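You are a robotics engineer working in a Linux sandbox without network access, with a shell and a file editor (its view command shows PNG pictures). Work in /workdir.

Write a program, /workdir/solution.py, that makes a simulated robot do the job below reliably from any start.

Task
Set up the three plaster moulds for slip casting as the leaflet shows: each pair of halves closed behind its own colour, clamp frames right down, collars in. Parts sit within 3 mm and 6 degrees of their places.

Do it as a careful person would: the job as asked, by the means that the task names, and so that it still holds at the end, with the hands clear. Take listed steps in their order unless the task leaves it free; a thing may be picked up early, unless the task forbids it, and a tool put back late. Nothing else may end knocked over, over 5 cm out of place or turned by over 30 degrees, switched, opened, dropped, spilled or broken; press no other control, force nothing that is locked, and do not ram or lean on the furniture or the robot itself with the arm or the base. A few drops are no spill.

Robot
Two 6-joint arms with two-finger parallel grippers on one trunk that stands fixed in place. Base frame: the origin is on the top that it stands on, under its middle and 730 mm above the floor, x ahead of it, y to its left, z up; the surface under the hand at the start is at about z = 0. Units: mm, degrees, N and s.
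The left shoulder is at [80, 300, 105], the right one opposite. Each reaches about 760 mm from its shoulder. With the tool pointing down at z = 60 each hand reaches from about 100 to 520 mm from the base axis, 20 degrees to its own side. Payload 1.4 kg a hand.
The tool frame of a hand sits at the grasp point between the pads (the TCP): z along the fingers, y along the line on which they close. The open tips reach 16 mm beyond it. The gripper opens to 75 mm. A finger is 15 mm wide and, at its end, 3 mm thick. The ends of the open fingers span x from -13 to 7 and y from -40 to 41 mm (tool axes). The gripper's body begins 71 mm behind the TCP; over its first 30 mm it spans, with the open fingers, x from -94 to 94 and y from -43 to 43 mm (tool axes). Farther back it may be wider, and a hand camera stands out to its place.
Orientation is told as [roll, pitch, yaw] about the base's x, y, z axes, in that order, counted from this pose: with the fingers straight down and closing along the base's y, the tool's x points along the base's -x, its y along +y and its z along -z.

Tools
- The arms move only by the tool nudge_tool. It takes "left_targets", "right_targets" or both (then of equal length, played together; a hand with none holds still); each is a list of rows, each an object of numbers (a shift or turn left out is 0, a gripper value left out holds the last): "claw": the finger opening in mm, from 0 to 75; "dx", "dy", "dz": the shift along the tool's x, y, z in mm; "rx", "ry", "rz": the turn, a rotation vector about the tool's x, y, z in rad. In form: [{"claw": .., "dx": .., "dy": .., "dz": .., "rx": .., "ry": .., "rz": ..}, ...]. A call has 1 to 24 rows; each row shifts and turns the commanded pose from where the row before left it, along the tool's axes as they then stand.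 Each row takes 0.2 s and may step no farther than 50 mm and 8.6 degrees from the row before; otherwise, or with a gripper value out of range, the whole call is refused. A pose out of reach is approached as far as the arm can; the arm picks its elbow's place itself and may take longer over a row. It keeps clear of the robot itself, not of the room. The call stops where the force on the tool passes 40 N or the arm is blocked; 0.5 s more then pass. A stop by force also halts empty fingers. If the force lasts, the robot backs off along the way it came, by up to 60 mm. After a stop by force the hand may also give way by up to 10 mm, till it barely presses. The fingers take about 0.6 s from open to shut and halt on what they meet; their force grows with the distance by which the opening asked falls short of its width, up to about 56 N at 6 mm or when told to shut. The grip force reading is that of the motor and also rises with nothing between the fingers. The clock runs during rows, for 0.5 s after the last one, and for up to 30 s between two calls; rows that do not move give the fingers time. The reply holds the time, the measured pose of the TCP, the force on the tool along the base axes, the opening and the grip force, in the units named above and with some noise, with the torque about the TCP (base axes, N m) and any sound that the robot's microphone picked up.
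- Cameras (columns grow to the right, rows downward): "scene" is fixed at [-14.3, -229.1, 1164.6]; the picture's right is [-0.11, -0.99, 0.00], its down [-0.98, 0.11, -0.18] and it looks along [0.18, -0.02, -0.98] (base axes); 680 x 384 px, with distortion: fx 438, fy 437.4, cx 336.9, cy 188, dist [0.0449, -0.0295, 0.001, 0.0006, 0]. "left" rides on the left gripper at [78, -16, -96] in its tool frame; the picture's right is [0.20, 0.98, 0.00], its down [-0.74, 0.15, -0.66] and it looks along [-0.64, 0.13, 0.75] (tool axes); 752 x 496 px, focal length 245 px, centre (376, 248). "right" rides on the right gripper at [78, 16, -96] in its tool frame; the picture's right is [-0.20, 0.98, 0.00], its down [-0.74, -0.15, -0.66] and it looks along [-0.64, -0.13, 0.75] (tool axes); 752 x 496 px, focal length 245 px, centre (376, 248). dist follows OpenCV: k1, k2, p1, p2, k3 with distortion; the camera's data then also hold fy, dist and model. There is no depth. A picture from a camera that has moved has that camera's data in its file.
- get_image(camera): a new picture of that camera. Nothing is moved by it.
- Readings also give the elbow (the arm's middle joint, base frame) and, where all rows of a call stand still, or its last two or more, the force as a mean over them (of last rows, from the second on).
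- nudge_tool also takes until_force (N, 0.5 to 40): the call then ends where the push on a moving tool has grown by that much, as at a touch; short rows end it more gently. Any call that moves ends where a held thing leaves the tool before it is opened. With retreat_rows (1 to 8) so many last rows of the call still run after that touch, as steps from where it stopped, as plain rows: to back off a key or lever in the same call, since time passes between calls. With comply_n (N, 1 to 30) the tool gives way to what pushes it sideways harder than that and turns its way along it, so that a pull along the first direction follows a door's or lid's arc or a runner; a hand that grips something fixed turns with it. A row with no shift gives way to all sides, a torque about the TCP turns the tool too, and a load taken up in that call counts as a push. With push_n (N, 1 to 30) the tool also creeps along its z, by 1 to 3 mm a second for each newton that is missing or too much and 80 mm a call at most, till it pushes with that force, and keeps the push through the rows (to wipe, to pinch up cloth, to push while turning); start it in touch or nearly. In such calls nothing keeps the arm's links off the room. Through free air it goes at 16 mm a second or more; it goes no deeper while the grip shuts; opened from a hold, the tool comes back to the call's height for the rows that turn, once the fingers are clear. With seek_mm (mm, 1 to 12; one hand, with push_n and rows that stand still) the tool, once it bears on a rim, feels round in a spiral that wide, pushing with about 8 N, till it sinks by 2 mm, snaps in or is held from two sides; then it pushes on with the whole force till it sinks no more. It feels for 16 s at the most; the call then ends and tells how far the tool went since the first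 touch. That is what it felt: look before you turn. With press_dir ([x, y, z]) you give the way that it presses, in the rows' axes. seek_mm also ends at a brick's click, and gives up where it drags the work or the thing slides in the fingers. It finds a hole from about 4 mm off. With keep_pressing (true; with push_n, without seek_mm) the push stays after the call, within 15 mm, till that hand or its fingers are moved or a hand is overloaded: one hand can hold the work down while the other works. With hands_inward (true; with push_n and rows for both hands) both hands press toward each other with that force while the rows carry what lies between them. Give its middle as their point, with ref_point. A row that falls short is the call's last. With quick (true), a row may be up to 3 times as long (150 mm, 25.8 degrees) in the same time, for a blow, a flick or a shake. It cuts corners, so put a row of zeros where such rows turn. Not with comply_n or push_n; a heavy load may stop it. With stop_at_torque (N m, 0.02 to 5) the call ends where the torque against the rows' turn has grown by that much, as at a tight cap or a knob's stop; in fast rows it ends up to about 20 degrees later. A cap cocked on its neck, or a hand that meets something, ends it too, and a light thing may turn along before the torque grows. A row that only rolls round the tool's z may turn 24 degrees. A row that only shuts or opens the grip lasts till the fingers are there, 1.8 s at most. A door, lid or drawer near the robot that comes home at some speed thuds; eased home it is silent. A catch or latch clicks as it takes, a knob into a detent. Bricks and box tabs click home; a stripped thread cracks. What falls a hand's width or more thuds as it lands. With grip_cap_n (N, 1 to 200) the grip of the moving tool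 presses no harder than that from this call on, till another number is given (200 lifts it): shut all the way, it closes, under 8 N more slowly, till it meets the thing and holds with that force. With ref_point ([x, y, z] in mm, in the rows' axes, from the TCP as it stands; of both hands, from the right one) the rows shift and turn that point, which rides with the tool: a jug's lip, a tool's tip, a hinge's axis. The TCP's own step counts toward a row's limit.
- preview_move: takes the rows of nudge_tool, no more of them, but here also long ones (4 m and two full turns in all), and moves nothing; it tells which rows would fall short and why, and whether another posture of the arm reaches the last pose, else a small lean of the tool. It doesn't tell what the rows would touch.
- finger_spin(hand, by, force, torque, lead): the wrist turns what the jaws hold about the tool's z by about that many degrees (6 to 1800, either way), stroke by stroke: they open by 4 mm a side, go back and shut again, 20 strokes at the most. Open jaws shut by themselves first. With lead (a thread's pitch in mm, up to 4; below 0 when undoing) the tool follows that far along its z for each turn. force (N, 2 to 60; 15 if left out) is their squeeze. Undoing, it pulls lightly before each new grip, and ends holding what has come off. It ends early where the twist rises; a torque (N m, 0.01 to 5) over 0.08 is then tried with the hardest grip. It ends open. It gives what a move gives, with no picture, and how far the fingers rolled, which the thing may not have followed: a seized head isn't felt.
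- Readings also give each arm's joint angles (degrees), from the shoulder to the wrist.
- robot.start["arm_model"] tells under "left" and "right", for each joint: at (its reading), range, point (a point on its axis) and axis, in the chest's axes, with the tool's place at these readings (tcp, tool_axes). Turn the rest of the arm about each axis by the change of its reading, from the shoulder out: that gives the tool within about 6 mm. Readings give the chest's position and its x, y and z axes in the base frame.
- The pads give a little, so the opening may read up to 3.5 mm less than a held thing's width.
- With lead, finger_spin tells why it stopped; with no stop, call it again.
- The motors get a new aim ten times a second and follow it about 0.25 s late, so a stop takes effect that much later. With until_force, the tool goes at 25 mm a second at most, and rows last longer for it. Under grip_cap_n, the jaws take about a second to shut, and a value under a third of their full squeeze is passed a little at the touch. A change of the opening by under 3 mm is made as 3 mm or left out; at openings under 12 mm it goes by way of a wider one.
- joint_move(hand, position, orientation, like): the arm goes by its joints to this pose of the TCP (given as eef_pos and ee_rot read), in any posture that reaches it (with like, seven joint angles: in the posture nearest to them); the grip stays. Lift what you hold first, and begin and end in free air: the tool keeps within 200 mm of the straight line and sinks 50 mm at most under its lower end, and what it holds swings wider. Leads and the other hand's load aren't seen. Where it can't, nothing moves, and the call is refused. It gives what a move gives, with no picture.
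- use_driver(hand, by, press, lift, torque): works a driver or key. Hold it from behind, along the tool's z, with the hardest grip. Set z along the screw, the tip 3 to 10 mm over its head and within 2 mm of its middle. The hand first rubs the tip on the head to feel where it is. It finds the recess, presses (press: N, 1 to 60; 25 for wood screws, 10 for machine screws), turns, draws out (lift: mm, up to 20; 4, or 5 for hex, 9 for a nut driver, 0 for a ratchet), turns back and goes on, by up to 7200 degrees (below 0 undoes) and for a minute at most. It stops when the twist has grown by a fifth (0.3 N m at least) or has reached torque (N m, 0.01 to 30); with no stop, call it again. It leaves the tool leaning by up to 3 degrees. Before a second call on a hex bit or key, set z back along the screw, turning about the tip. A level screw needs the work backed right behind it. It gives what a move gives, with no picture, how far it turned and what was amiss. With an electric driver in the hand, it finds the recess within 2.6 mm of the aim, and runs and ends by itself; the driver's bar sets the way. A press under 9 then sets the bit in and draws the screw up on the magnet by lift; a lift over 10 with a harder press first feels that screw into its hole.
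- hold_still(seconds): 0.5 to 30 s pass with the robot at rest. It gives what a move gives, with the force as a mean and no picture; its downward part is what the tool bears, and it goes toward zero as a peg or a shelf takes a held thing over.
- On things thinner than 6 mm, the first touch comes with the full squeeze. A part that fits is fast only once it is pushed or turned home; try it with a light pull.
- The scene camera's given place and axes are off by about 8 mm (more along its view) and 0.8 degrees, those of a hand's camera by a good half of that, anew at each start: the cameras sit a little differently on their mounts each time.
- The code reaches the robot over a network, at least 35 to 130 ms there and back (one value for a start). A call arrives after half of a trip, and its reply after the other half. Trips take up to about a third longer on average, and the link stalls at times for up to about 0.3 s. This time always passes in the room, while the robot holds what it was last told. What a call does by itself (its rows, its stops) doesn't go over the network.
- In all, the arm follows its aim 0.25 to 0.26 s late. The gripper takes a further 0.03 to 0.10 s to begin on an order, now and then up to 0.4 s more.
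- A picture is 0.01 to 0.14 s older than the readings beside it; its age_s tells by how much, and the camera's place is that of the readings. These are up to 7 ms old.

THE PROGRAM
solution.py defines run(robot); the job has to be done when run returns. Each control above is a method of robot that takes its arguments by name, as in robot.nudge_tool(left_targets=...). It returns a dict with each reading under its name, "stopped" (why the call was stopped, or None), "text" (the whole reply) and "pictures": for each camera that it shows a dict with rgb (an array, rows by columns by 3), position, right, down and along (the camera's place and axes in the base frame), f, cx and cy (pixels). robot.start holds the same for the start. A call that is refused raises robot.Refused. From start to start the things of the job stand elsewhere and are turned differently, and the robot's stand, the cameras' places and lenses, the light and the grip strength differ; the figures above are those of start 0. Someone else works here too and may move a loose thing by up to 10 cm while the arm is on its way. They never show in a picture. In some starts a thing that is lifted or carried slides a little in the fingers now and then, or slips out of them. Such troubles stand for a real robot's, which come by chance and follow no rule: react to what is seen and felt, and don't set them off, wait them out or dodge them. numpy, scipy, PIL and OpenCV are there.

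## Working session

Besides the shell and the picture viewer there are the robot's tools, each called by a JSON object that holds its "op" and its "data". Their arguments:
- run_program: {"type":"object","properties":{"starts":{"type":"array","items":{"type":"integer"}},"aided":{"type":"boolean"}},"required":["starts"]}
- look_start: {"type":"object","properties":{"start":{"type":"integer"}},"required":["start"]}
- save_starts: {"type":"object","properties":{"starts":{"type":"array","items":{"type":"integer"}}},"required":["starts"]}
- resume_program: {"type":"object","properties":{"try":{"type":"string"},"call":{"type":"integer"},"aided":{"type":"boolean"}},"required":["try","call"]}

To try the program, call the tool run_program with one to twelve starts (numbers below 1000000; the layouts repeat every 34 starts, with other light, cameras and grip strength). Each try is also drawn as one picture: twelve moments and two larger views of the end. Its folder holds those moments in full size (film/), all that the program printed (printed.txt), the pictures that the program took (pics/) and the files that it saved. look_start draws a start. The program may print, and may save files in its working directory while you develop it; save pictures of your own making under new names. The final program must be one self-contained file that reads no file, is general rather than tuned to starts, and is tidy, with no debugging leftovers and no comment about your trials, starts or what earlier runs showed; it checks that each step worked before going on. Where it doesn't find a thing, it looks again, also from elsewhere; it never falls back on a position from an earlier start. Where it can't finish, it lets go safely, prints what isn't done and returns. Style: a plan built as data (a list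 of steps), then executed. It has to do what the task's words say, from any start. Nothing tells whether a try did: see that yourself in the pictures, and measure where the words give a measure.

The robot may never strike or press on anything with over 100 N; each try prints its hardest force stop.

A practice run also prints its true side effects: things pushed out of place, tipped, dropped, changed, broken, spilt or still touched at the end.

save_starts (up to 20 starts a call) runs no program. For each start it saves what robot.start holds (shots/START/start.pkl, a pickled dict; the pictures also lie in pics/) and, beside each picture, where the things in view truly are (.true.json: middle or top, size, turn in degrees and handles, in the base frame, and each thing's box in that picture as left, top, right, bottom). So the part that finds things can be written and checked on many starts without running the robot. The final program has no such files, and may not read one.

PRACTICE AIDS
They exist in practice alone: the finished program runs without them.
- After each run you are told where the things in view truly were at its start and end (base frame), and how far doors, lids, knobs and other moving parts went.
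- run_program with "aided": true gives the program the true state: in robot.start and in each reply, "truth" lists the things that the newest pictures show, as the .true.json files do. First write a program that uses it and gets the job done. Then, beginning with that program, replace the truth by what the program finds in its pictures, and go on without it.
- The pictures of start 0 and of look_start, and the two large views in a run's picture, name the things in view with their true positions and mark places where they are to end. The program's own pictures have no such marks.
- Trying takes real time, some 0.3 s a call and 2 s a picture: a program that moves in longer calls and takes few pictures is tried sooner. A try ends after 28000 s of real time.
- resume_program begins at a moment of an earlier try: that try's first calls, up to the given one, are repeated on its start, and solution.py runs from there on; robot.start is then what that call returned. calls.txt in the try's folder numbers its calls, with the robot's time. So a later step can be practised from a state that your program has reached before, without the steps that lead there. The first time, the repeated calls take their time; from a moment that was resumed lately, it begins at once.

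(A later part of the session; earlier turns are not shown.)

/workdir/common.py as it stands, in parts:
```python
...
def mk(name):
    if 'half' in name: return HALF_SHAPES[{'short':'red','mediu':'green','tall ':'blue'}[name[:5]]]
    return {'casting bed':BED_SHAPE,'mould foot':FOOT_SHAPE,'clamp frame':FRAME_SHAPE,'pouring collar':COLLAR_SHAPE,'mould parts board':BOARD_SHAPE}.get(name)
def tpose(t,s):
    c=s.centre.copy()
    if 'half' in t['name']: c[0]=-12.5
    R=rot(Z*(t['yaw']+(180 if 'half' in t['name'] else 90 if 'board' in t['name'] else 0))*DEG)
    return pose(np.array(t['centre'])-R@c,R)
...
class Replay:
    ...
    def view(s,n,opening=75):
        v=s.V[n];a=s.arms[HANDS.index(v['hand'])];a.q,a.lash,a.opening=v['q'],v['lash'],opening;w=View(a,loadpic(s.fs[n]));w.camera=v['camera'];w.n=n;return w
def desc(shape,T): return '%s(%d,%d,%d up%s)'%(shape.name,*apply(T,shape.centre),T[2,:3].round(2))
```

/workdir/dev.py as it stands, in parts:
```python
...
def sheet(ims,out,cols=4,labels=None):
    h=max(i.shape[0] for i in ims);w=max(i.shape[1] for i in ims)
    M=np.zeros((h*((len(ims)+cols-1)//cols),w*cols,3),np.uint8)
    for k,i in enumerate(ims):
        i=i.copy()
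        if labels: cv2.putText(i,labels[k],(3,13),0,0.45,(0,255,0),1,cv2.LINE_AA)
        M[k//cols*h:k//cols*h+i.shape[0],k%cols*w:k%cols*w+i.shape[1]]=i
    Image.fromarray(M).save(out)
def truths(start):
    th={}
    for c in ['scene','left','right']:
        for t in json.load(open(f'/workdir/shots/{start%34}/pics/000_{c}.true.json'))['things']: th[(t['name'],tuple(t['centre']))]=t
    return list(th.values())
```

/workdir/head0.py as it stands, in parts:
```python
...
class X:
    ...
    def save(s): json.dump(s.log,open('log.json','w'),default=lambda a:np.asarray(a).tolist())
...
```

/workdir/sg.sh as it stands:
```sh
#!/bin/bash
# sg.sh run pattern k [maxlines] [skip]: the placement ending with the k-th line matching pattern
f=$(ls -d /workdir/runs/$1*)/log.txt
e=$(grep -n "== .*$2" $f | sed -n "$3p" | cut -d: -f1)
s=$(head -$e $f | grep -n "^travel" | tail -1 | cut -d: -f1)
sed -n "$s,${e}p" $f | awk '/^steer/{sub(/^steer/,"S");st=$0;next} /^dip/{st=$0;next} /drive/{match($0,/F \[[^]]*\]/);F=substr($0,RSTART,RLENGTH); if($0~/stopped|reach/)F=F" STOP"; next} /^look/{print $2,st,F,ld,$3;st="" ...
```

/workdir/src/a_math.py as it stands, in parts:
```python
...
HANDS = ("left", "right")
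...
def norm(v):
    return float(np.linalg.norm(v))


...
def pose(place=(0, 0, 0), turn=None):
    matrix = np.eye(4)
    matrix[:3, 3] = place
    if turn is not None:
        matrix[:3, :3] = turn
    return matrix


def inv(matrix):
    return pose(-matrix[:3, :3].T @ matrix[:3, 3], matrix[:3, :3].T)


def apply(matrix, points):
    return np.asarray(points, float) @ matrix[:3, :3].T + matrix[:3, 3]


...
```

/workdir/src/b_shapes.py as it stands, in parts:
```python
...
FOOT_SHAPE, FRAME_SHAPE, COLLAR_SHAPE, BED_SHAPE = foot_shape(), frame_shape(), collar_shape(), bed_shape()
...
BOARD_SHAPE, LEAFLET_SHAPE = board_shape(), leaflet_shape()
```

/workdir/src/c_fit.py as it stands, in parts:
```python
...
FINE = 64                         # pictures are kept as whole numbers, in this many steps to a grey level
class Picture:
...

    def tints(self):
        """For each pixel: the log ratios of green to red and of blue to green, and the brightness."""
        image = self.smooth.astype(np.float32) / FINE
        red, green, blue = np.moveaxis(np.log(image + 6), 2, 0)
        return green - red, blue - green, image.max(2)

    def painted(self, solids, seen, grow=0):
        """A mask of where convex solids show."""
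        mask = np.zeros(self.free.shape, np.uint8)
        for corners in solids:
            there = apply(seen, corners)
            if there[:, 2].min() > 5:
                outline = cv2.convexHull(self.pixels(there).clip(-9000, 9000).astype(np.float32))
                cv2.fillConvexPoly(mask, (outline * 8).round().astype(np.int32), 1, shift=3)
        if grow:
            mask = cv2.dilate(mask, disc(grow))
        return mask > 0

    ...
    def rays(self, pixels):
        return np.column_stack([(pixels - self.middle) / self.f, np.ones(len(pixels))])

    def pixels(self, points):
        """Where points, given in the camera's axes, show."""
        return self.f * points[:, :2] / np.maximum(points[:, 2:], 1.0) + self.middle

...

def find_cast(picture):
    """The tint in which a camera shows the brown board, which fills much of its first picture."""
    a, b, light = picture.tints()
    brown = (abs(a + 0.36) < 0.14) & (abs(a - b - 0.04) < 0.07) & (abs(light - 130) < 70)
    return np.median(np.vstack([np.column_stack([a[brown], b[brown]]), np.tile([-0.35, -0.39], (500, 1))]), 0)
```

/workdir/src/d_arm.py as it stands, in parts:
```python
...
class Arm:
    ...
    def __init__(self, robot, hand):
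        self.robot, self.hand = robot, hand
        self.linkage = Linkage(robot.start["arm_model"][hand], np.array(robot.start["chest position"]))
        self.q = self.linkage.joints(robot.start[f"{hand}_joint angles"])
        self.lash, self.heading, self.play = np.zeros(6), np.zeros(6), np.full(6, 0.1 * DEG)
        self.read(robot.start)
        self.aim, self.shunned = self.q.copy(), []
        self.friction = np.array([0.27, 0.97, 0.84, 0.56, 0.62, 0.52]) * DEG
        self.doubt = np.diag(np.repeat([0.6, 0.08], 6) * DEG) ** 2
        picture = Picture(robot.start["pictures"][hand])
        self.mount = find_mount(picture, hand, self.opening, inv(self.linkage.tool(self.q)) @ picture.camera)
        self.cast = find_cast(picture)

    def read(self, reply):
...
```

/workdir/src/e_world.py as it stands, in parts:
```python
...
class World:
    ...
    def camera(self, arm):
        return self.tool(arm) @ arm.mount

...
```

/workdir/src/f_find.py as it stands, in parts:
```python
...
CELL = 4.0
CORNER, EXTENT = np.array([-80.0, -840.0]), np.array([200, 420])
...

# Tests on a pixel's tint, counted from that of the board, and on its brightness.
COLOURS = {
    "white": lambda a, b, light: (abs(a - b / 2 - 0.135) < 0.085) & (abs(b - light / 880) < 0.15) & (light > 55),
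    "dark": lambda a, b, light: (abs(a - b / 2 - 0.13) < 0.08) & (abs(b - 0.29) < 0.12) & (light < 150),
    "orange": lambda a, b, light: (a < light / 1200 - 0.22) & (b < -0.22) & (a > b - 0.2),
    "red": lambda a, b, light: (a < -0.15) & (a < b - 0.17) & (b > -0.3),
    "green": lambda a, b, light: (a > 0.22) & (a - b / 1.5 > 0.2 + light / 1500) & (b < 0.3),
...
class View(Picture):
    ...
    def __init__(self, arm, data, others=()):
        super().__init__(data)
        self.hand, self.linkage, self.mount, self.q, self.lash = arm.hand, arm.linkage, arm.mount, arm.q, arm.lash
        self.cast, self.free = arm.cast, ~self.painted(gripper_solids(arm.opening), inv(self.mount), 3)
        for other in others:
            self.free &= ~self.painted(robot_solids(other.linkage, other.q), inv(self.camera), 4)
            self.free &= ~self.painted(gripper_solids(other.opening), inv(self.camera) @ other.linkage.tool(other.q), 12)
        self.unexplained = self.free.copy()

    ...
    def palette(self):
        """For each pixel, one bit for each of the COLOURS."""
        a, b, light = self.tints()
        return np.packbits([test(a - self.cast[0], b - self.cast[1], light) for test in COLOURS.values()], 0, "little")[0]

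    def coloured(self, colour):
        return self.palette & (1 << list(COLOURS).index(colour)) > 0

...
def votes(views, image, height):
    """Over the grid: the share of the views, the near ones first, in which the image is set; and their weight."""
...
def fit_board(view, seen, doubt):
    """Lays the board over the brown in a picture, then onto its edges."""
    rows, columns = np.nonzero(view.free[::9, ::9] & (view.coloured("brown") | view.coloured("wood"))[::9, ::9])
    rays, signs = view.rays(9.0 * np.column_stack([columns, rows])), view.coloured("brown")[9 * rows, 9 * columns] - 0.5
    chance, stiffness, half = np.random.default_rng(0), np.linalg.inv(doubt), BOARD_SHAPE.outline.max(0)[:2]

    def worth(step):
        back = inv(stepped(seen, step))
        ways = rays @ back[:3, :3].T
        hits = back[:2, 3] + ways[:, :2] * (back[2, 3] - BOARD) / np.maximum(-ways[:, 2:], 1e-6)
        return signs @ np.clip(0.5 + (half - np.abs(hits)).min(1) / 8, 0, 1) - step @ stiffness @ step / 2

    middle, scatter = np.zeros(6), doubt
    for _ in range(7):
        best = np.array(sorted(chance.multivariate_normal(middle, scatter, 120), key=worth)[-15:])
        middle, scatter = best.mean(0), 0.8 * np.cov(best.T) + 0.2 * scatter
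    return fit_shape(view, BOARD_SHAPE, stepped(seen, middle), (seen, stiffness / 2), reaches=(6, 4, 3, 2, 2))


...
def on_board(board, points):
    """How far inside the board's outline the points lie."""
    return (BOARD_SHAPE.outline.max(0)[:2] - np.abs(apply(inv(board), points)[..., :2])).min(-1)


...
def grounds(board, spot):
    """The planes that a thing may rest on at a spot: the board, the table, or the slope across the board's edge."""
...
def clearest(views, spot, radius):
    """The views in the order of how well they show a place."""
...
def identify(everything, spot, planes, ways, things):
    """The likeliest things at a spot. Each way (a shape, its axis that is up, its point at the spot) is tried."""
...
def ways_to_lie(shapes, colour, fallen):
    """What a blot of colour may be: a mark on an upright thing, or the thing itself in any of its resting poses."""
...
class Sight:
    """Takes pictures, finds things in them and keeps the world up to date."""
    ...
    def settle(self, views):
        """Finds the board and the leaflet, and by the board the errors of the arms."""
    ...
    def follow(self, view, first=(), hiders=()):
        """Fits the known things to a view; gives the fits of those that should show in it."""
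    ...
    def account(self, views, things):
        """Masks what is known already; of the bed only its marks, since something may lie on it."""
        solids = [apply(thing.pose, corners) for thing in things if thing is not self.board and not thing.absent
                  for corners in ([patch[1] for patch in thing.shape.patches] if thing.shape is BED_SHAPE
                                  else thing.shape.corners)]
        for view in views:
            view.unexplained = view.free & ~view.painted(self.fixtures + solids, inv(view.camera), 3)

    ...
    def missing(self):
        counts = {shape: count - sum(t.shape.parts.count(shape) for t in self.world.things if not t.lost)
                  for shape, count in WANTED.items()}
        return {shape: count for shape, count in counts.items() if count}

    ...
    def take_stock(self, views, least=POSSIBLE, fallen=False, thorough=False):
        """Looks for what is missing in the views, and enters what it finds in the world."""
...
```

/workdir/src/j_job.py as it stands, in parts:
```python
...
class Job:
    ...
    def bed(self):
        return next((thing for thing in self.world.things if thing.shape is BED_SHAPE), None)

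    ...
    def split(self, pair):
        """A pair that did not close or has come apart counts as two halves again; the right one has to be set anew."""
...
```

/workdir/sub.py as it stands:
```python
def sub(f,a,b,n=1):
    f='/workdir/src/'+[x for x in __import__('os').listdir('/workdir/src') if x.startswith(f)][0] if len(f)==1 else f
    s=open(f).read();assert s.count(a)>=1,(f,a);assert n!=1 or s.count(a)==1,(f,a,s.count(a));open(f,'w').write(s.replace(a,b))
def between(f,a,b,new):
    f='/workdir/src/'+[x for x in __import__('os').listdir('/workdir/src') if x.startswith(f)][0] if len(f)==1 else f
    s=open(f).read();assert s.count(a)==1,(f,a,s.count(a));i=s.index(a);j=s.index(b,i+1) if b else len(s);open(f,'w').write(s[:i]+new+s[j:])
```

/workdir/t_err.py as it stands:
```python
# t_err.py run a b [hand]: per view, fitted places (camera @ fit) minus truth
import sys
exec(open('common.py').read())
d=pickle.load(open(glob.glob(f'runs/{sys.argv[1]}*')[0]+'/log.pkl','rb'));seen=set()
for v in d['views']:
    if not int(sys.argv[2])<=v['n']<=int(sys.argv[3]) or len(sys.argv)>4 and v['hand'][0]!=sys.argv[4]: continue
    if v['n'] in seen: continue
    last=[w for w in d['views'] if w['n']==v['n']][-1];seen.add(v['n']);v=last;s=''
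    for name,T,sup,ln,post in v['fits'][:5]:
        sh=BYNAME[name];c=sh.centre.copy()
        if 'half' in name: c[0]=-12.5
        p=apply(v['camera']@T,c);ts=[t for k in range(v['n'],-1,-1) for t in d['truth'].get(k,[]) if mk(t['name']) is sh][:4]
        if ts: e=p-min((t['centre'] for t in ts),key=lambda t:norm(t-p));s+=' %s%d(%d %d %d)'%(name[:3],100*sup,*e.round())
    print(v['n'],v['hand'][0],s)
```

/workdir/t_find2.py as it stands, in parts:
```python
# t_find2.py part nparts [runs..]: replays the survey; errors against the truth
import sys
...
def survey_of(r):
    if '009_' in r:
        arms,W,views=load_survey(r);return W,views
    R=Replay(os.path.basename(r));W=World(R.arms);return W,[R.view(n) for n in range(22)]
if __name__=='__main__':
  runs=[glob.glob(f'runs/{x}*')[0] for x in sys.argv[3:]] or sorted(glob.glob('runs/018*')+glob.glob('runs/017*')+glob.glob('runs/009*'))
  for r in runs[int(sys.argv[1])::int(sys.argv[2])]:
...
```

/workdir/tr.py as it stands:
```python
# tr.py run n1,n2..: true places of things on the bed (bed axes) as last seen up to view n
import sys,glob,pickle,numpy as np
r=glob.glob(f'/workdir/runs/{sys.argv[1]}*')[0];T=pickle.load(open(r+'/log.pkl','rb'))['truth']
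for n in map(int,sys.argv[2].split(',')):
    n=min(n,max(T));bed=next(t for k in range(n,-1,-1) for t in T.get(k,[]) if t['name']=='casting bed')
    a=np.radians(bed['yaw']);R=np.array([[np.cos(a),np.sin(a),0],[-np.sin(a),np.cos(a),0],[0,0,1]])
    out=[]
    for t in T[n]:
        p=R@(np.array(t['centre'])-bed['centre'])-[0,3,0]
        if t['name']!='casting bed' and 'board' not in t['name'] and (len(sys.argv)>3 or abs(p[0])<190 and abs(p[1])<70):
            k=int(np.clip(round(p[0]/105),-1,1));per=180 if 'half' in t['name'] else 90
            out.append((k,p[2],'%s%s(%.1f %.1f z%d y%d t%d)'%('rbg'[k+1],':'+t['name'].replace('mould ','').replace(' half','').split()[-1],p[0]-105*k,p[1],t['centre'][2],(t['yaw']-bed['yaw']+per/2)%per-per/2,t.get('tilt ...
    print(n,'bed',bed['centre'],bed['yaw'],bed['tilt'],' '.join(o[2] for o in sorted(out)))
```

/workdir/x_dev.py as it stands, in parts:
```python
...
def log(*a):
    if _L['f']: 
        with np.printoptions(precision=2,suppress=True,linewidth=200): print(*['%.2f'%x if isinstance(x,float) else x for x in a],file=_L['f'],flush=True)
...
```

```bash
cd /workdir; export OMP_NUM_THREADS=1 OPENBLAS_NUM_THREADS=1; python - <<'E'
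exec(open('sub.py').read())
sub('f','''    rays, signs = view.rays(9.0 * np.column_stack([columns, rows])), view.coloured("brown")[9 * rows, 9 * columns] - 0.5
''','''    rays = view.rays(9.0 * np.column_stack([columns, rows]))
    signs = np.where(view.coloured("brown")[9 * rows, 9 * columns], 0.8, -0.15)      # the bed may hide a part of it
''')
E
cat > t_y2.py <<'E'
exec(open('t_find2.py').read().split("if __name__=='__main__':\n  runs")[0])
for r in sorted(glob.glob('runs/018*')+glob.glob('runs/017*')+glob.glob('runs/009*'))[int(sys.argv[1])::2]:
    W,views=survey_of(r);S=Sight(None,W)
    for v in views: v.camera=W.camera(v)
    S.settle(views);sup={h:[] for h in HANDS}
    for v in views:
        f=S.follow(v)
        if S.board in f: sup[v.hand].append(f[S.board].support)
    print(r[5:].replace('start',''),S.board.pose[:2,3].round(),*['%.2f/%.2f'%(np.median(x),np.percentile(x,20)) for x in sup.values()],end=' | ',flush=True)
E
(python t_y2.py 0 > o0.txt 2>&1 &  python t_y2.py 1 > o1.txt 2>&1; wait) ; cat o0.txt o1.txt
```

```text
009_102 [ 293. -247.] 0.76/0.70 0.85/0.78 | 009_105 [330. 182.] 0.93/0.82 0.87/0.82 | 009_110 [316.  53.] 0.77/0.69 0.78/0.69 | 009_116 [ 356. -199.] 0.62/0.59 0.70/0.59 | 009_121 [357.  -1.] 0.73/0.68 0.78/0.70 | 009_129 [354.  97.] 0.59/0.54 0.62/0.58 | 017_102 [ 293. -246.] 0.73/0.72 0.86/0.78 | 017_108 [345.   2.] 0.80/0.65 0.75/0.69 | 017_112 [350.  -0.] 0.69/0.64 0.74/0.68 | 017_116 [ 358. -198.] 0.67/0.58 0.71/0.57 | 017_121 [357.  -2.] 0.72/0.69 0.76/0.71 | 018_34 [ 293. -246.] 0.77/0.72 0.89/0.84 | 018_36 [341. -17.] 0.73/0.65 0.68/0.56 | 018_39 [345.  55.] 0.75/0.72 0.81/0.71 | 018_48 [ 357. -202.] 0.76/0.67 0.70/0.61 | 018_57 [358.   5.] 0.74/0.67 0.74/0.65 | 009_104 [342. -18.] 0.74/0.67 0.82/0.65 | 009_108 [345.  -0.] 0.77/0.67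 0.74/0.68 | 009_112 [350.   0.] 0.75/0.63 0.78/0.69 | 009_119 [343. 203.] 0.70/0.64 0.78/0.72 | 009_123 [341. 196.] 0.81/0.74 0.85/0.73 | 009_132 [ 349. -213.] 0.82/0.75 0.77/0.66 | 017_105 [331. 181.] 0.91/0.83 0.85/0.83 | 017_110 [317.  52.] 0.76/0.70 0.77/0.69 | 017_115 [358. 146.] 0.78/0.61 0.76/0.71 | 017_117 [345. 201.] 0.71/0.64 0.76/0.66 | 017_130 [346.  45.] 0.65/0.62 0.78/0.67 | 018_35 [359.  50.] 0.70/0.66 0.75/0.70 | 018_38 [350. 100.] 0.69/0.64 0.75/0.70 | 018_47 [360. 145.] 0.59/0.52 0.74/0.65 | 018_52 [341. 201.] 0.81/0.74 0.79/0.74 | 018_62 [346.  43.] 0.78/0.67 0.87/0.72 | 
```

```bash
cd /workdir; export OMP_NUM_THREADS=1 OPENBLAS_NUM_THREADS=1
cat > t_y3.py <<'E'
exec(open('t_find2.py').read().split("if __name__=='__main__':\n  runs")[0])
ims=[]
for x in sys.argv[1:]:
    r=glob.glob(f'runs/{x}*')[0];st=int(r.split('start')[1]);W,views=survey_of(r);S=Sight(None,W)
    for v in views: v.camera=W.camera(v)
    S.settle(views);S.take_stock(views);print(x,[s.name for s in S.missing()])
    for t in truths(st):
        if mk(t['name']) in S.missing() and min(norm(q.centre-t['centre']) for q in W.things)>35:
            c=np.array(t['centre']);S.account(views,W.things);share=cv2.GaussianBlur(votes(views,lambda v:v.coloured('white'),24)[0],(0,0),3)
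            print(t['name'],c,t['tilt'],'share',share[tuple(((c[:2]-CORNER)/CELL).astype(int))],[ (desc(g.shape,g.pose),round(g.score,2)) for g in identify(views,c,grounds(S.board.pose,c),ways_to_lie([FOOT_SHAPE],'white',0),W.things)[:1]])
            for v in clearest(views,c,35)[:3]:
                p=v.pixels(apply(inv(v.camera),[c]))[0].astype(int);im=v.rgb.copy();m=im.copy();m[v.coloured('white')]=(255,0,255)
                for i in (im,m): ims.append(cv2.resize(np.pad(i,((60,60),(60,60),(0,0)))[p[1]:p[1]+120,p[0]:p[0]+120][::-1,::-1],(220,220)))
if ims: sheet(ims,'v/a%s.png'%sys.argv[1][-2:],6,['']*len(ims))
E
(python t_y3.py 009_start116 018_start35 > o0.txt 2>&1 &  python t_y3.py 017_start108 018_start52 > o1.txt 2>&1; wait) ; cat o0.txt o1.txt; python -c "
from PIL import Image;import numpy as np,glob
Image.fromarray(np.vstack([np.array(Image.open(f).convert('RGB')) for f in ('v/a16.png','v/a08.png')])).save('v/a.png')"
```

```text
009_start116 ['foot']
mould foot [175.  30.  18.] 12 share 0.94431746 [('foot(176,29,16 up[0.22 0.   0.98])', np.float64(0.36))]
018_start35 []
017_start108 ['foot']
mould foot [ 54. 145.  12.] 0 share 0.87166363 [('foot(43,146,11 up[0.01 0.01 1.  ])', np.float64(0.27))]
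018_start52 ['foot']
mould foot [224. 560.  21.] 0 share 0.545984 [('foot(211,563,19 up[ 0.02 -0.01  1.  ])', np.float64(-1.39))]
```

View /workdir/v/a.png

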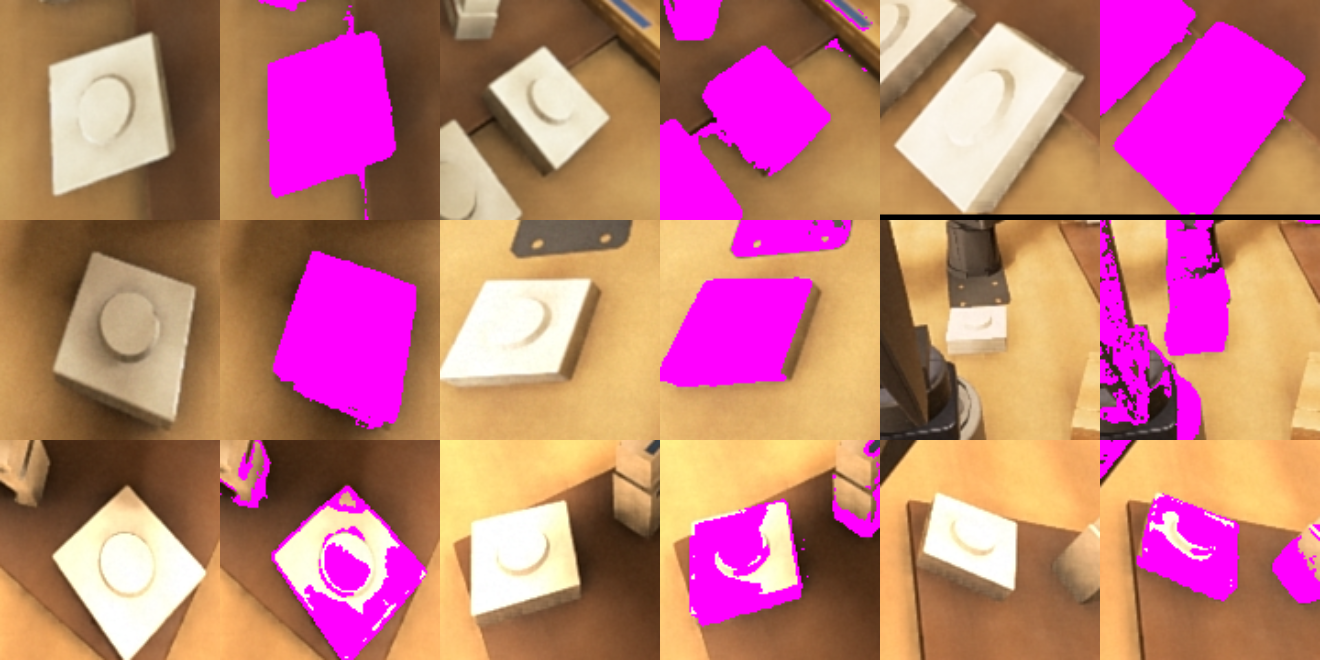

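```bash
cd /workdir; export OMP_NUM_THREADS=1 OPENBLAS_NUM_THREADS=1; python - <<'E'
exec(open('sub.py').read())
between('c','    def tints(self)','    def painted','''    def tints(self, gains=1.0):
        """For each pixel: its log ratios of green to red and of blue to green, less the board's; and its brightness."""
        image = np.minimum(self.smooth * np.float32(gains / FINE), 255)
        red, green, blue = np.moveaxis(np.log(image + 6), 2, 0)
        return green - red + 0.35, blue - green + 0.39, image.max(2)

''')
s=open('src/c_fit.py').read();s=s[:s.index('def find_cast')]+'''def find_gains(picture):
    """The gains that undo a camera's colour cast, from the brown board that fills much of its first picture."""
    a, b, light = picture.tints()
    brown = (abs(a) < 0.14) & (abs(a - b) < 0.07) & (abs(light - 130) < 70)
    levels = np.cumsum([0, *(np.median(np.r_[tint[brown], np.zeros(500)]) for tint in (a, b))])
    return np.exp(levels.max() - levels)
''';open('src/c_fit.py','w').write(s)
sub('d','self.cast = find_cast(picture)','self.gains = find_gains(picture)')
sub('f','self.cast, self.free = arm.cast,','self.gains, self.free = arm.gains,')
between('f','        a, b, light = self.tints()','    def coloured','''        tints = self.tints(self.gains)
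        return np.packbits([test(*tints) for test in COLOURS.values()], 0, "little")[0]

''')
sub('f','''    "white": lambda a, b, light: (abs(a - b / 2 - 0.135) < 0.085) &''','''    "white": lambda a, b, light: (abs(a - b / 2 - 0.14) < 0.09) &''')
sub('f','''# Tests on a pixel's tint, counted from that of the board, and on its brightness.''','''# Tests on a pixel's tints and on its brightness.''')
E
(python t_find2.py 0 2 > o0.txt 2>&1 &  python t_find2.py 1 2 > o1.txt 2>&1; wait) > /dev/null 2>&1 &
sleep 1; awk '/^look/{n=$2} /==/{print n, $0}' runs/018_start62/log.txt | grep -v SLID | sed -n '8,60p' | sed 's/ of the//; s/ mould//' | cut -c1-140
```

```text
38 == DO foot blue right False 10.90 [ 168. -220.   18.] 40 False
47 == DO foot blue left True 0.00 [228. -85.  21.] 0 False
62 == RESULT foot blue [0.8 -0.9 -0.7 0.4 -0.1 -0.2] []
62 == shun left [ 78. 141.  47.]
62 == DO foot green left True 16.60 [162. 326.  17.] 30 False
63 == TROUBLE the left arm was stopped: out of reach
63 == DO foot green left False 17.90 [162. 327.  17.] 40 False
63 == TROUBLE there is no free way
63 == DO foot green left False 18.10 [162. 327.  17.] 45 False
73 == DO foot green left True 4.00 [227. 337.  21.] 0 False
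86 == RESULT foot green [0.0 -1.0 -0.3 0.1 0.1 -0.1] []
86 == DO left half red left True 0.30 [344. 279.  32.] 10 False
99 == RESULT left half red [-1.2 -0.3 0.4 0.2 -0.1 -0.2] []
99 == DO left half blue left True 0.10 [358. 440.  45.] 0 False
113 == RESULT left half blue [-0.6 -0.3 0.6 0.1 -0.3 -0.0] []
113 == DO left half green left True 1.40 [343. 335.  39.] 10 False
139 == RESULT left half green [-2.0 0.1 0.3 0.3 0.8 -0.3] []
139 == DO right half red right True 1.60 [ 330. -254.   33.] 10 False
148 == RESULT right half red [0.8 -0.5 0.5 0.3 -0.4 -0.5] ['[-1.5 -0.0 0.4 0.4 -0.0 -0.3]']
148 == DO right half blue left True 2.40 [ 273. -168.   45.] 20 False
161 == RESULT right half blue [1.9 -0.2 -0.2 0.4 -0.3 0.7] ['[-0.4 -0.2 0.1 0.3 0.1 -0.3]']
161 == DO right half green right False 10.50 [ 391. -427.   30.] 10 False
169 == DO right half green left True 4.70 [230. -82.  38.] 0 False
181 == RESULT right half green [0.6 -0.5 0.4 -0.5 0.3 0.5] ['[-2.4 0.5 0.5 0.1 0.3 -0.4]']
181 == DO closed pair red left True 0.30 [292. 107.  60.] 10 False
200 == RESULT closed pair red [0.9 -1.2 0.8 -0.6 0.3 -0.1] []
200 == DO closed pair blue left True 0.80 [188. 125.  73.] 10 False
210 == RESULT closed pair blue [0.3 -2.0 0.2 -0.8 -0.1 0.2] []
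210 == DO closed pair green left True 1.70 [ 85. 139.  67.] 0 False
218 == RESULT closed pair green [0.5 -1.2 0.4 -0.4 -0.0 0.6] []
218 == DO frame red right True 1.50 [ 450. -196.   16.] 20 False
232 == RESULT frame red [-0.1 1.2 -1.4 -0.4 -0.1 -0.6] ['[0.2 3.0 0.1 0.7 0.4 -1.0]']
234 == SEEN foot red [-0.1 -0.8 -0.5 0.3 0.4 -0.6] [0.43]
234 == SEEN closed pair red [0.4 2.3 0.6 0.5 0.1 -0.6] [0.74, 0.87]
234 == SEEN frame red [-0.8 2.3 -1.9 0.1 1.3 -0.1] [0.74, 0.81]
234 == DO frame blue right True 1.30 [ 451. -292.   16.] 20 False
244 == RESULT frame blue [-0.6 -0.7 -0.8 0.2 -0.3 -0.1] ['[0.1 1.0 -0.0 0.4 0.1 -0.0]']
244 == DO frame green right True 5.20 [ 249. -289.   17.] 20 False
259 == RESULT frame green [0.1 0.9 -1.2 -0.4 -0.5 1.5] ['[0.4 2.7 0.1 0.2 -0.4 1.4]']
261 == SEEN foot green [-0.2 -1.0 0.4 0.2 -0.3 -0.6] [0.8, 0.68]
261 == SEEN closed pair green [-0.0 1.6 1.3 -0.1 -0.4 0.9] [0.81, 0.79]
261 == SEEN frame green [-0.6 1.5 0.3 -0.0 0.2 0.8] [0.75, 0.79]
261 == DO collar red left True 0.30 [451. 149.  20.] 10 False
280 == RESULT collar red [1.6 2.2 0.7 -0.4 0.2 -0.0] ['[2.1 2.3 -0.1 0.1 -0.3 -0.4]', '[0.6 2.6 -0.4 -0.0 0.3 -0.1]']
282 == SEEN foot red [-0.2 -0.8 -0.5 0.3 0.4 -0.6] [0.54]
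282 == SEEN closed pair red [1.2 1.7 0.4 0.1 -0.5 -0.2] [0.67, 0.75]
282 == SEEN frame red [-0.4 2.3 -1.0 0.1 0.3 0.1] [0.78, 0.74]
282 == SEEN collar red [0.6 2.1 0.6 -0.1 -0.3 -0.0] [0.85, 0.94]
282 == DO collar blue left True 0.60 [443. 395.  22.] 10 False
294 == RESULT collar blue [0.2 -0.5 0.4 0.1 -0.2 -0.0] ['[0.1 -0.2 0.1 0.2 -0.1 -0.4]', '[-1.0 -0.2 0.4 0.3 0.3 -0.3]']
294 == DO collar green left True 0.80 [444. 320.  22.] 10 False
343 == TROUBLE the collar green does not go in
343 == PUT AWAY [116. -28.   0.]
```

```bash
cd /workdir; export OMP_NUM_THREADS=1 OPENBLAS_NUM_THREADS=1; awk '/^look/{n=$2} /==/{print n, $0}' runs/018_start62/log.txt | grep -v SLID | sed -n '61,100p' | sed 's/ of the//; s/ mould//' | cut -c1-130; python tr.py 018_start62 300,342,369,420,445,480 | sed 's/ r:[^)]*)//g; s/ b:[^)]*)//g'; ./sg.sh 018_start62 "collar of the green mould does not" 1 32
```

```text
349 == SEEN foot green [0.9 -0.8 0.5 0.3 -0.0 -0.5] [0.78]
349 == SEEN closed pair green [0.5 0.3 0.8 -0.4 0.5 2.5] [0.83, 0.82]
349 == SEEN frame green [1.1 1.6 -0.0 -0.2 0.1 2.3] [0.79, 0.81]
349 == LOST collar [115. -26.  13.]
351 == SCENE missing []
351 == DO collar green left True 0.80 [116. -25.  13.] 10 False
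364 == RESULT collar green [-0.2 -0.0 0.8 -0.1 -0.1 0.0] ['[0.2 0.1 1.6 -0.0 -0.1 3.2]', '[0.5 1.4 0.4 0.5 -0.3 3.0]']
366 == SEEN foot red [-1.4 -1.1 -0.4 0.4 0.4 -0.5] [0.68]
366 == SEEN closed pair red [1.0 1.2 1.0 -0.2 -0.3 -0.1] [0.68, 0.73]
366 == SEEN frame red [-0.5 2.4 -0.6 0.4 0.1 -0.2] [0.79, 0.72]
366 == SEEN collar red [0.5 2.4 0.7 -0.2 -0.9 0.0] [0.88, 0.94]
368 == SEEN foot blue [0.7 -0.9 -0.7 0.4 0.4 -0.1] [0.76]
368 == SEEN closed pair blue [-0.1 -0.2 1.0 0.2 -0.2 -0.1] [0.77, 0.79]
368 == SEEN frame blue [-1.3 -0.1 0.2 0.6 0.0 -0.3] [0.83, 0.82]
368 == SEEN collar blue [-0.9 -0.3 1.5 0.0 -0.3 0.0] [0.87, 0.96]
370 == SEEN foot green [1.0 -0.8 0.5 0.3 -0.0 -0.5] [0.57]
370 == SEEN closed pair green [0.2 -0.2 2.6 -0.2 0.1 2.6] [0.8, 0.69]
370 == UNDO closed pair green
370 == SEEN frame green [0.5 0.9 0.5 0.1 -0.4 2.6] [0.9, 0.78]
370 == SEEN collar green [-0.1 -0.1 1.3 -0.0 0.1 -0.0] [0.95, 0.85]
370 == DO collar left False 3.30 [ 82. 140. 101.] 10 False
378 == DO frame left False 1.20 [ 81. 138.  81.] 0 False
386 == DO closed pair green left True 1.80 [ 81. 140.  69.] 0 False
410 == RESULT closed pair green [0.6 -0.6 0.9 -0.3 -0.4 -0.7] []
410 == DO frame green left True 4.90 [116. -29.   7.] 10 False
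422 == RESULT frame green [-0.6 -0.6 0.3 -0.8 -1.9 -0.5] ['[-0.2 -2.3 0.6 -0.7 -0.0 -0.9]']
422 == DO collar green left True 0.80 [227. 224.  22.] 10 False
444 == RESULT collar green [-1.8 -2.0 0.6 -0.3 -0.4 -0.0] ['[-0.3 -3.6 1.4 -1.3 -0.1 -1.1]', '[-0.6 -0.1 -0.3 -0.2 -0.5 -0.9]']
446 == SEEN foot green [1.7 -0.8 0.6 0.1 -0.1 -0.5] [0.6, 0.65]
446 == SEEN closed pair green [-0.2 -3.1 2.3 -0.8 0.0 -1.1] [0.78, 0.5]
446 == UNDO closed pair green
446 == SEEN frame green [-0.5 -0.3 -0.4 0.1 -0.2 -1.0] [0.77, 0.8]
446 == SEEN collar green [-1.9 -1.8 1.0 -0.0 -0.1 -0.0] [0.76, 0.92]
446 == DO collar left False 3.20 [ 84. 140. 100.] 10 False
454 == DO frame left False 1.20 [ 83. 138.  81.] 0 False
463 == DO closed pair green left True 1.80 [ 82. 140.  70.] 0 False
482 == RESULT closed pair green [0.3 -0.4 0.7 -0.3 -0.1 -0.7] []
482 == DO frame green left True 4.90 [117. -34.   7.] 10 False
531 == RESULT frame green [-1.0 -1.0 0.3 0.7 -0.3 -2.3] ['[0.4 -1.8 1.5 -0.6 -0.2 -1.3]']
531 == DO collar green left True 0.70 [227. 223.  21.] 10 False
300 bed [191.0, 125.0, 18.0] 171.0 0 g:foot(-0.2 0.4 z31 y0 t0) g:medium(-12.6 1.5 z67 y1 t0) g:medium(12.7 1.5 z67 y1 t0) g:frame(0.6 1.6 z82 y1 t0) g:collar(-1.5 2.2 z112 y0 t2)
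342 bed [189.0, 125.0, 18.0] 171.0 3 g:foot(0.6 1.6 z26 y0 t3) g:medium(17.5 3.2 z60 y2 t3) g:medium(-8.5 1.2 z62 y2 t3) g:frame(5.5 2.4 z76 y2 t3) g:collar(13.1 5.6 z102 y1 t1)
369 bed [190.0, 125.0, 18.0] 171.0 0 g:foot(0.6 1.6 z31 y0 t0) g:medium(-12.4 0.5 z67 y3 t0) g:medium(13.7 1.6 z67 y3 t0) g:frame(0.6 1.6 z82 y3 t0) g:collar(0.7 0.6 z101 y11 t0)
420 bed [190.0, 125.0, 18.0] 172.0 0 g:foot(0.5 0.7 z31 y-1 t0) g:medium(-12.5 -0.1 z67 y-1 t0) g:medium(12.8 -0.6 z67 y-2 t0) g:frame(0.8 -1.3 z85 y-1 t1)
445 bed [190.0, 125.0, 18.0] 172.0 0 g:foot(0.5 0.7 z31 y-1 t0) g:medium(-13.5 -0.2 z67 y-1 t0) g:medium(12.8 -0.6 z67 y-1 t0) g:frame(-0.3 -0.4 z82 y-1 t0) g:collar(-2.2 -1.7 z101 y11 t0)
480 bed [189.0, 125.0, 18.0] 172.0 3 g:foot(0.4 1.7 z27 y0 t3) g:medium(15.6 0.8 z63 y0 t3) g:medium(-9.7 1.3 z64 y0 t4)
299 F [0 -2 1] L0.80 bed:84
300 S [-0.6 -1.4 -12.7 -1.5 0.3 0.2] [0.28 -1.7 3.89 -3.66 0.5 -0.01] F [0 -2 2] L0.65 bed:78
 aligned [-0.2 0.1 0 -0.5 0 0.2]
301 dip 10.30 F [-1 2 8] L0.73 bed:86
 sinking 1 [-4.6 0.7 -10.0 -1.9 -3.4 0]
302 S [-4.9 0.7 -5.0 -1.9 -3.4 0] [-5.09 -2.77 2.7 -1.82 -3.35 -4.67] 2 F [1 -1 7] L0.70 bed:85
 sinking 2 [-2.6 0.3 -10.4 0.8 0.4 -0.2]
303 S [-2.8 0.2 -7.0 0.8 0.4 -0.2] [0 2.76 0 0.11 2. -0.08] 4 F [2 2 12] L0.68 bed:87
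 sinking 3 [-2.5 0.6 -10.0 -0.2 0.2 -0.2]
304 S [-3.2 0 2.8 -1.6 0.1 -0.1] [0 -1.24 0 0.08 0.93 -0.05] F [1 -2 2] L0.70 bed:83
305 S [-1.9 -1.0 0 0.5 -0.3 -0.1] [0 0 0 -0.17 0.57 -0.04] F [0 -2 3] L0.67 bed:84
306 S [-1.4 -0.7 3.4 -0.1 -0.1 -0.1] [0 -1.28 0 -0.08 0.41 0.01] F [1 -2 1] L0.69 bed:80
307 S [6.1 -1.1 8.7 0.4 2.3 0] [4.66 1.34 -2.68 1.82 3.07 4.14] F [-1 1 -2] L0.74 bed:80
308 S [2.4 -1.8 0 0.3 -1.0 -0.1] [0 0 0 -0.47 -0.58 0.18] F [0 2 -2] L0.69 bed:81
 aligned [-0.3 0.1 0 -0.1 -0.3 0.1]
309 dip 8.80 F [-1 3 0] L0.73 bed:90
 sinking 1 [-5.3 1.2 -10.6 -1.5 -3.6 0]
310 S [-5.6 1.2 -5.0 -1.5 -3.6 0] [-5.58 -2.52 2.54 -1.52 -3.65 -5.07] 2 F [1 -1 4] L0.69 bed:86
 sinking 2 [-2.7 0.8 -10.6 0.7 0 0.1]
311 S [-2.9 0.8 -7.0 0.7 0 0.1] [-1. 0.42 1.36 -0.71 0.86 -1.25] 4 F [1 1 9] L0.66 bed:87
 sinking 3 [-1.4 1.1 -9.6 0.7 0.9 0.4]
312 S [-1.9 0 3.2 -0.8 0.8 0.4] [0 -1.27 0 0.12 0.46 -0.49] F [0 -1 2] L0.69 bed:80
313 S [-1.3 -1.8 2.5 0.4 0.2 0.4] [-0.29 0.96 -1.09 0.65 0.02 -0.7 ] F [1 2 -2] L0.68 bed:84
314 S [4.9 -2.3 7.4 -1.1 2.9 -0.1] [5.08 -0.11 -1.62 0.6 3.89 4.55] F [-1 1 -2] L0.70 bed:82
315 S [3.2 -2.0 0 -0.4 -0.4 0.1] [0 0 0 -0.53 -0.85 0.05] F [0 1 -1] L0.68 bed:83
316 S [0.1 0.7 0 0.1 0.4 0] [0 0 0 0.13 -0.05 0 ] F [-1 1 -1] L0.69 bed:82
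 aligned [-0.8 -0.1 0 -0.1 0.4 0]
317 dip 9.20 F [0 2 0] L0.69 bed:89
 sinking 1 [-5.7 0.3 -10.6 -1.9 -2.9 -0.1]
318 S [-6.0 0.2 -5.0 -1.9 -2.9 -0.1] [-4.89 -2.58 2.58 -1.83 -2.8 -4.49] 2 F [2 0 6] L0.70 bed:87
 sinking 2 [-3.9 0.1 -10.4 0.4 0.9 0.4]
319 S [-4.1 0.1 -7.0 0.4 0.9 0.4] [-0.33 0.32 1.39 -1.06 1.9 -1.06] 4 F [0 1 10] L0.69 bed:87
```

```bash
cd /workdir; export OMP_NUM_THREADS=1 OPENBLAS_NUM_THREADS=1; python tr.py 018_start62 488,492,496,500,504,508,512,516,520,524,530 | sed 's/ r:[^)]*)//g; s/ b:[^)]*)//g; s/g:foot[^)]*)//'; ./sg.sh 018_start62 "RESULT frame of the green" 3 34 | cut -c1-110
```

```text
488 bed [190.0, 125.0, 18.0] 172.0 0  g:medium(-11.7 1.0 z67 y-1 t0) g:medium(12.7 0.4 z67 y-1 t0) g:frame(-0.1 -2.4 z121 y-1 t0)
492 bed [189.0, 125.0, 18.0] 172.0 3  g:medium(16.6 1.0 z61 y-2 t3) g:medium(-9.0 3.4 z62 y-4 t3) g:frame(3.3 2.1 z98 y-1 t3)
496 bed [189.0, 125.0, 18.0] 172.0 3  g:medium(17.0 -2.0 z62 y-7 t3) g:medium(-9.8 2.3 z63 y-5 t3) g:frame(7.6 -6.4 z100 y-2 t3)
500 bed [189.0, 125.0, 18.0] 172.0 3  g:medium(18.0 -1.9 z61 y-7 t3) g:medium(-8.8 2.4 z62 y-5 t3) g:frame(-0.3 -0.4 z100 y-2 t2)
504 bed [189.0, 125.0, 18.0] 172.0 3  g:medium(19.0 -1.7 z60 y-7 t3) g:medium(-8.0 3.6 z62 y-8 t3) g:frame(4.5 1.3 z98 y-2 t3)
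508 bed [189.0, 125.0, 18.0] 172.0 2  g:medium(20.4 -4.6 z63 y-9 t2) g:medium(-8.8 2.4 z64 y-6 t2) g:frame(3.6 0.1 z105 y-2 t2)
512 bed [188.0, 125.0, 18.0] 172.0 3  g:medium(21.4 -4.4 z60 y-8 t4) g:medium(-8.7 1.4 z62 y-4 t3) g:frame(5.6 0.4 z98 y-2 t3)
516 bed [189.0, 125.0, 18.0] 172.0 1  g:medium(-10.5 0.2 z65 y0 t1) g:medium(22.8 -7.3 z65 y-8 t1) g:frame(4.0 -2.8 z105 y-3 t1)
520 bed [188.0, 125.0, 18.0] 172.0 3  g:medium(24.8 -7.0 z60 y-8 t4) g:medium(-8.5 0.5 z62 y0 t3) g:frame(4.9 -1.7 z97 y-2 t2)
524 bed [188.0, 125.0, 18.0] 172.0 1  g:medium(29.1 -8.4 z65 y-8 t6) g:medium(-11.5 0.0 z66 y-1 t1) g:frame(1.8 -1.1 z104 y-3 t1)
530 bed [188.0, 125.0, 18.0] 172.0 3 g:medium(82.8 -2.9 z24 y1 t111)  g:medium(-10.5 0.2 z62 y-2 t3) g:frame(2.8 -1.0 z77 y-3 t3)
488 F [1 -1 1] L0.70 bed:90
489 S [-1.4 -1.0 -12.6 -0.7 0.1 0.1] [-0.28 -0.82 3.31 -3.2 0.15 -0.44] F [0 -1 0] L0.71 bed:88
 aligned [-0.2 -0.3 0 0 0 -0.3]
490 dip 9.90 F [0 2 5] L0.69 bed:52
 sinking 1 [-3.5 0.4 -23.1 -1.5 -3.1 -0.5]
491 S [-4.3 0.4 -5.0 -1.5 -3.1 -0.5] [-4.52 -2.11 2.41 -2.1 -2.91 -3.71] 2 F [2 0 4] L0.70 bed:83
 sinking 0 [-0.4 1.1 -21.8 0.7 0 -0.2]
492 S [-1.4 1.1 -3.0 0.7 0 -0.2] [0 1.21 0 0.22 0.48 0.17] F [0 2 9] L0.70 bed:83
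 sinking 1 [-0.5 2.3 -21.2 0.5 0.2 -0.3]
493 S [-1.3 2.3 -5.0 0.5 0.2 -0.3] [0 1.94 0 0.78 0.73 0.16] 2 F [0 1 11] L0.70 bed:82
 sinking 2 [-0.3 3.6 -20.6 0.7 0.2 -0.2]
494 S [-1.0 3.6 -7.0 0.7 0.2 -0.2] [-0.14 -0.07 1.63 0.02 0.46 -0.04] 4 F [0 0 12] L0.69 bed:81
 sinking 3 [-0.3 4.1 -21.2 0.8 0 -0.1]
495 S [-1.9 4.0 5.1 -0.5 0 -1.2] [0 -2.07 0 1. 0.77 1.03] F [1 -2 3] L0.71 bed:83
496 S [-0.3 -0.3 5.1 0.9 -0.6 0.2] [-0.73 1.03 -1.69 1.53 -0.76 -0.8 ] F [2 1 0] L0.62 bed:81
497 S [1.5 -6.2 4.0 -2.0 0.4 -0.2] [0 -1.63 0 -1.33 -0.36 0.26] F [0 0 -1] L0.73 bed:87
498 S [5.1 -1.5 3.2 1.0 3.2 -0.2] [5.03 1.82 -1.85 1.37 3.97 4.7 ] F [-1 2 -2] L0.75 bed:88
499 S [0 -1.4 0 -0.1 0.2 0] [0 0 0 -0.32 0.04 0 ] F [0 1 -1] L0.74 bed:88
 aligned [-0.3 0.4 0 0.2 0.1 -0.2]
500 dip 8.10 F [-1 1 0] L0.70 bed:52
 sinking 1 [-4.2 1.8 -23.2 -1.2 -3.1 -0.2]
501 S [-5.0 1.8 -5.0 -1.2 -3.1 -0.2] [-4.61 -2.01 2.37 -1.69 -2.94 -4.09] 2 F [1 0 3] L0.73 bed:83
 sinking 0 [-1.0 1.8 -22.0 1.1 0 0.1]
502 S [-2.0 1.9 -3.0 1.1 0 0.1] [0 1.23 0 0.38 0.56 -0.21] F [1 1 8] L0.73 bed:83
 sinking 1 [-1.0 1.9 -21.9 1.1 0 0.1]
503 S [-1.9 1.9 -5.0 1.1 0 0.1] [0 2.02 0 0.65 0.93 -0.24] 2 F [1 1 10] L0.73 bed:82
 sinking 2 [-0.7 3.0 -22.0 0.8 0 0.2]
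504 S [-1.5 3.1 -7.0 0.8 0 0.2] [-0.47 0.11 1.54 -0.09 0.36 -0.77] 4 F [1 -1 10] L0.73 bed:83
 sinking 3 [-0.2 2.2 -22.0 0.9 0 0]
505 S [-1.8 1.2 4.3 -0.5 0 -0.3] [0 -1.69 0 0.37 0.57 0.17] F [1 -2 3] L0.70 bed:81
506 S [1.0 -2.9 4.4 0.5 -0.5 -0.2] [-0.3 1.27 -1.67 0.94 -0.57 -0.04] F [2 1 0] L0.68 bed:82
507 S [3.4 -2.7 4.3 -0.9 0.8 -0.1] [1.95 -0.23 -0.9 0.23 1.1 1.87] F [-2 -1 -1] L0.75 bed:82
508 S [0.7 -2.0 0 -0.5 0.1 -0.1] [0 0 0 -0.45 -0.15 0.1 ] F [-1 -1 -1] L0.75 bed:82
509 S [-1.3 0.3 0 -0.1 0.2 -0.2] [0 0 0 0.07 0.45 0.14] F [-1 0 -1] L0.76 bed:82
```

```bash
cd /workdir; export OMP_NUM_THREADS=1 OPENBLAS_NUM_THREADS=1; cat > t_beds.py <<'E'
exec(open('common.py').read())
B={}
for f in sorted(glob.glob('runs/01[678]*/log.pkl')):
    sc=pickle.load(open(f,'rb'))['scenes']
    if sc: B[int(f.split('start')[1].split('/')[0])%34]=dict(sc[0]['things'])
for f in glob.glob('scenes/*.pkl'): B.setdefault(int(os.path.basename(f)[:-4])%34,dict(pickle.load(open(f,'rb'))['things']))
for st in range(34):
    th=truths(st);bed=[t for t in th if t['name']=='casting bed'][0];T=tpose(bed,BED_SHAPE);brd=[t for t in th if 'board' in t['name']]
    if st in B: board,T=B[st]['board'],B[st]['bed']
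    elif brd: board=tpose(brd[0],BOARD_SHAPE)
    else: board=pose((350,T[1,3],0))
    print(st,'' if st in B or brd else '~',bed['centre'],bed['yaw'],'t%d'%bed['tilt'],on_board(board,apply(T,[(x,0,0) for x in (-105,0,105)])).round(),end=' | ' if st%2==0 else '\n')
E
python t_beds.py
```

```text
0  [108.0, -158.0, 17.0] 169.0 t3 [  85.  -18. -121.] | 1  [204.0, 26.0, 18.0] 126.0 t0 [ 71.  10. -52.]
2  [243.0, 45.0, 18.0] 6.0 t0 [-48.  56. 161.] | 3  [230.0, 183.0, 18.0] -89.0 t0 [70. 70. 70.]
4  [287.0, 85.0, 18.0] -173.0 t0 [130.  96.  -8.] | 5  [271.0, 62.0, 18.0] -81.0 t0 [ 66.  83. 100.]
6  [276.0, -39.0, 18.0] -24.0 t0 [-10.  86. 147.] | 7  [209.0, -5.0, 18.0] 50.0 t0 [-51.  17.  84.]
8  [230.0, 2.0, 18.0] 171.0 t0 [137.  89. -15.] | 9 ~ [282.0, 10.0, 18.0] -5.0 t0 [ -7.  97. 128.]
10  [265.0, -51.0, 18.0] -161.0 t0 [155.  75. -24.] | 11 ~ [286.0, -53.0, 18.0] 87.0 t0 [ 93.  98. 103.]
12 ~ [234.0, -61.0, 18.0] 144.0 t0 [132.  47. -38.] | 13  [236.0, 124.0, 18.0] 151.0 t0 [136.  44. -47.]
14  [192.0, -122.0, 18.0] 172.0 t0 [ 106.    2. -102.] | 15  [244.0, 227.0, 18.0] -60.0 t0 [  4.  57. 109.]
16  [222.0, 97.0, 18.0] 90.0 t0 [29. 29. 29.] | 17  [288.0, 185.0, 18.0] 49.0 t0 [ 26.  96. 165.]
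18  [296.0, 171.0, 18.0] -180.0 t0 [119. 106.   1.] | 19  [236.0, 65.0, 18.0] 17.0 t0 [-57.  44. 144.]
20 ~ [245.0, 6.0, 18.0] -164.0 t0 [162.  61. -40.] | 21  [269.0, 124.0, 18.0] 167.0 t0 [131.  98.  -4.]
22 ~ [267.0, 43.0, 18.0] 7.0 t0 [-23.  82. 144.] | 23  [163.0, 29.0, 16.0] 81.0 t5 [-54. -37. -21.]
24  [220.0, -75.0, 18.0] 141.0 t0 [121.  39. -42.] | 25 ~ [255.0, -39.0, 18.0] 2.0 t0 [-35.  70. 155.]
26 ~ [274.0, 83.0, 18.0] -155.0 t0 [145.  90.  -5.] | 27  [230.0, 102.0, 18.0] 92.0 t0 [41. 38. 35.]
28  [191.0, 125.0, 18.0] 171.0 t0 [110.   7. -97.] | 29 ~ [235.0, 167.0, 18.0] -174.0 t0 [155.  50. -54.]
30  [296.0, -153.0, 18.0] -180.0 t0 [115. 110.   5.] | 31 ~ [253.0, 87.0, 18.0] -93.0 t0 [76. 71. 66.]
32 ~ [280.0, 24.0, 18.0] 40.0 t0 [ 13.  93. 156.] | 33  [283.0, 83.0, 18.0] 76.0 t0 [ 65.  90. 115.]
```

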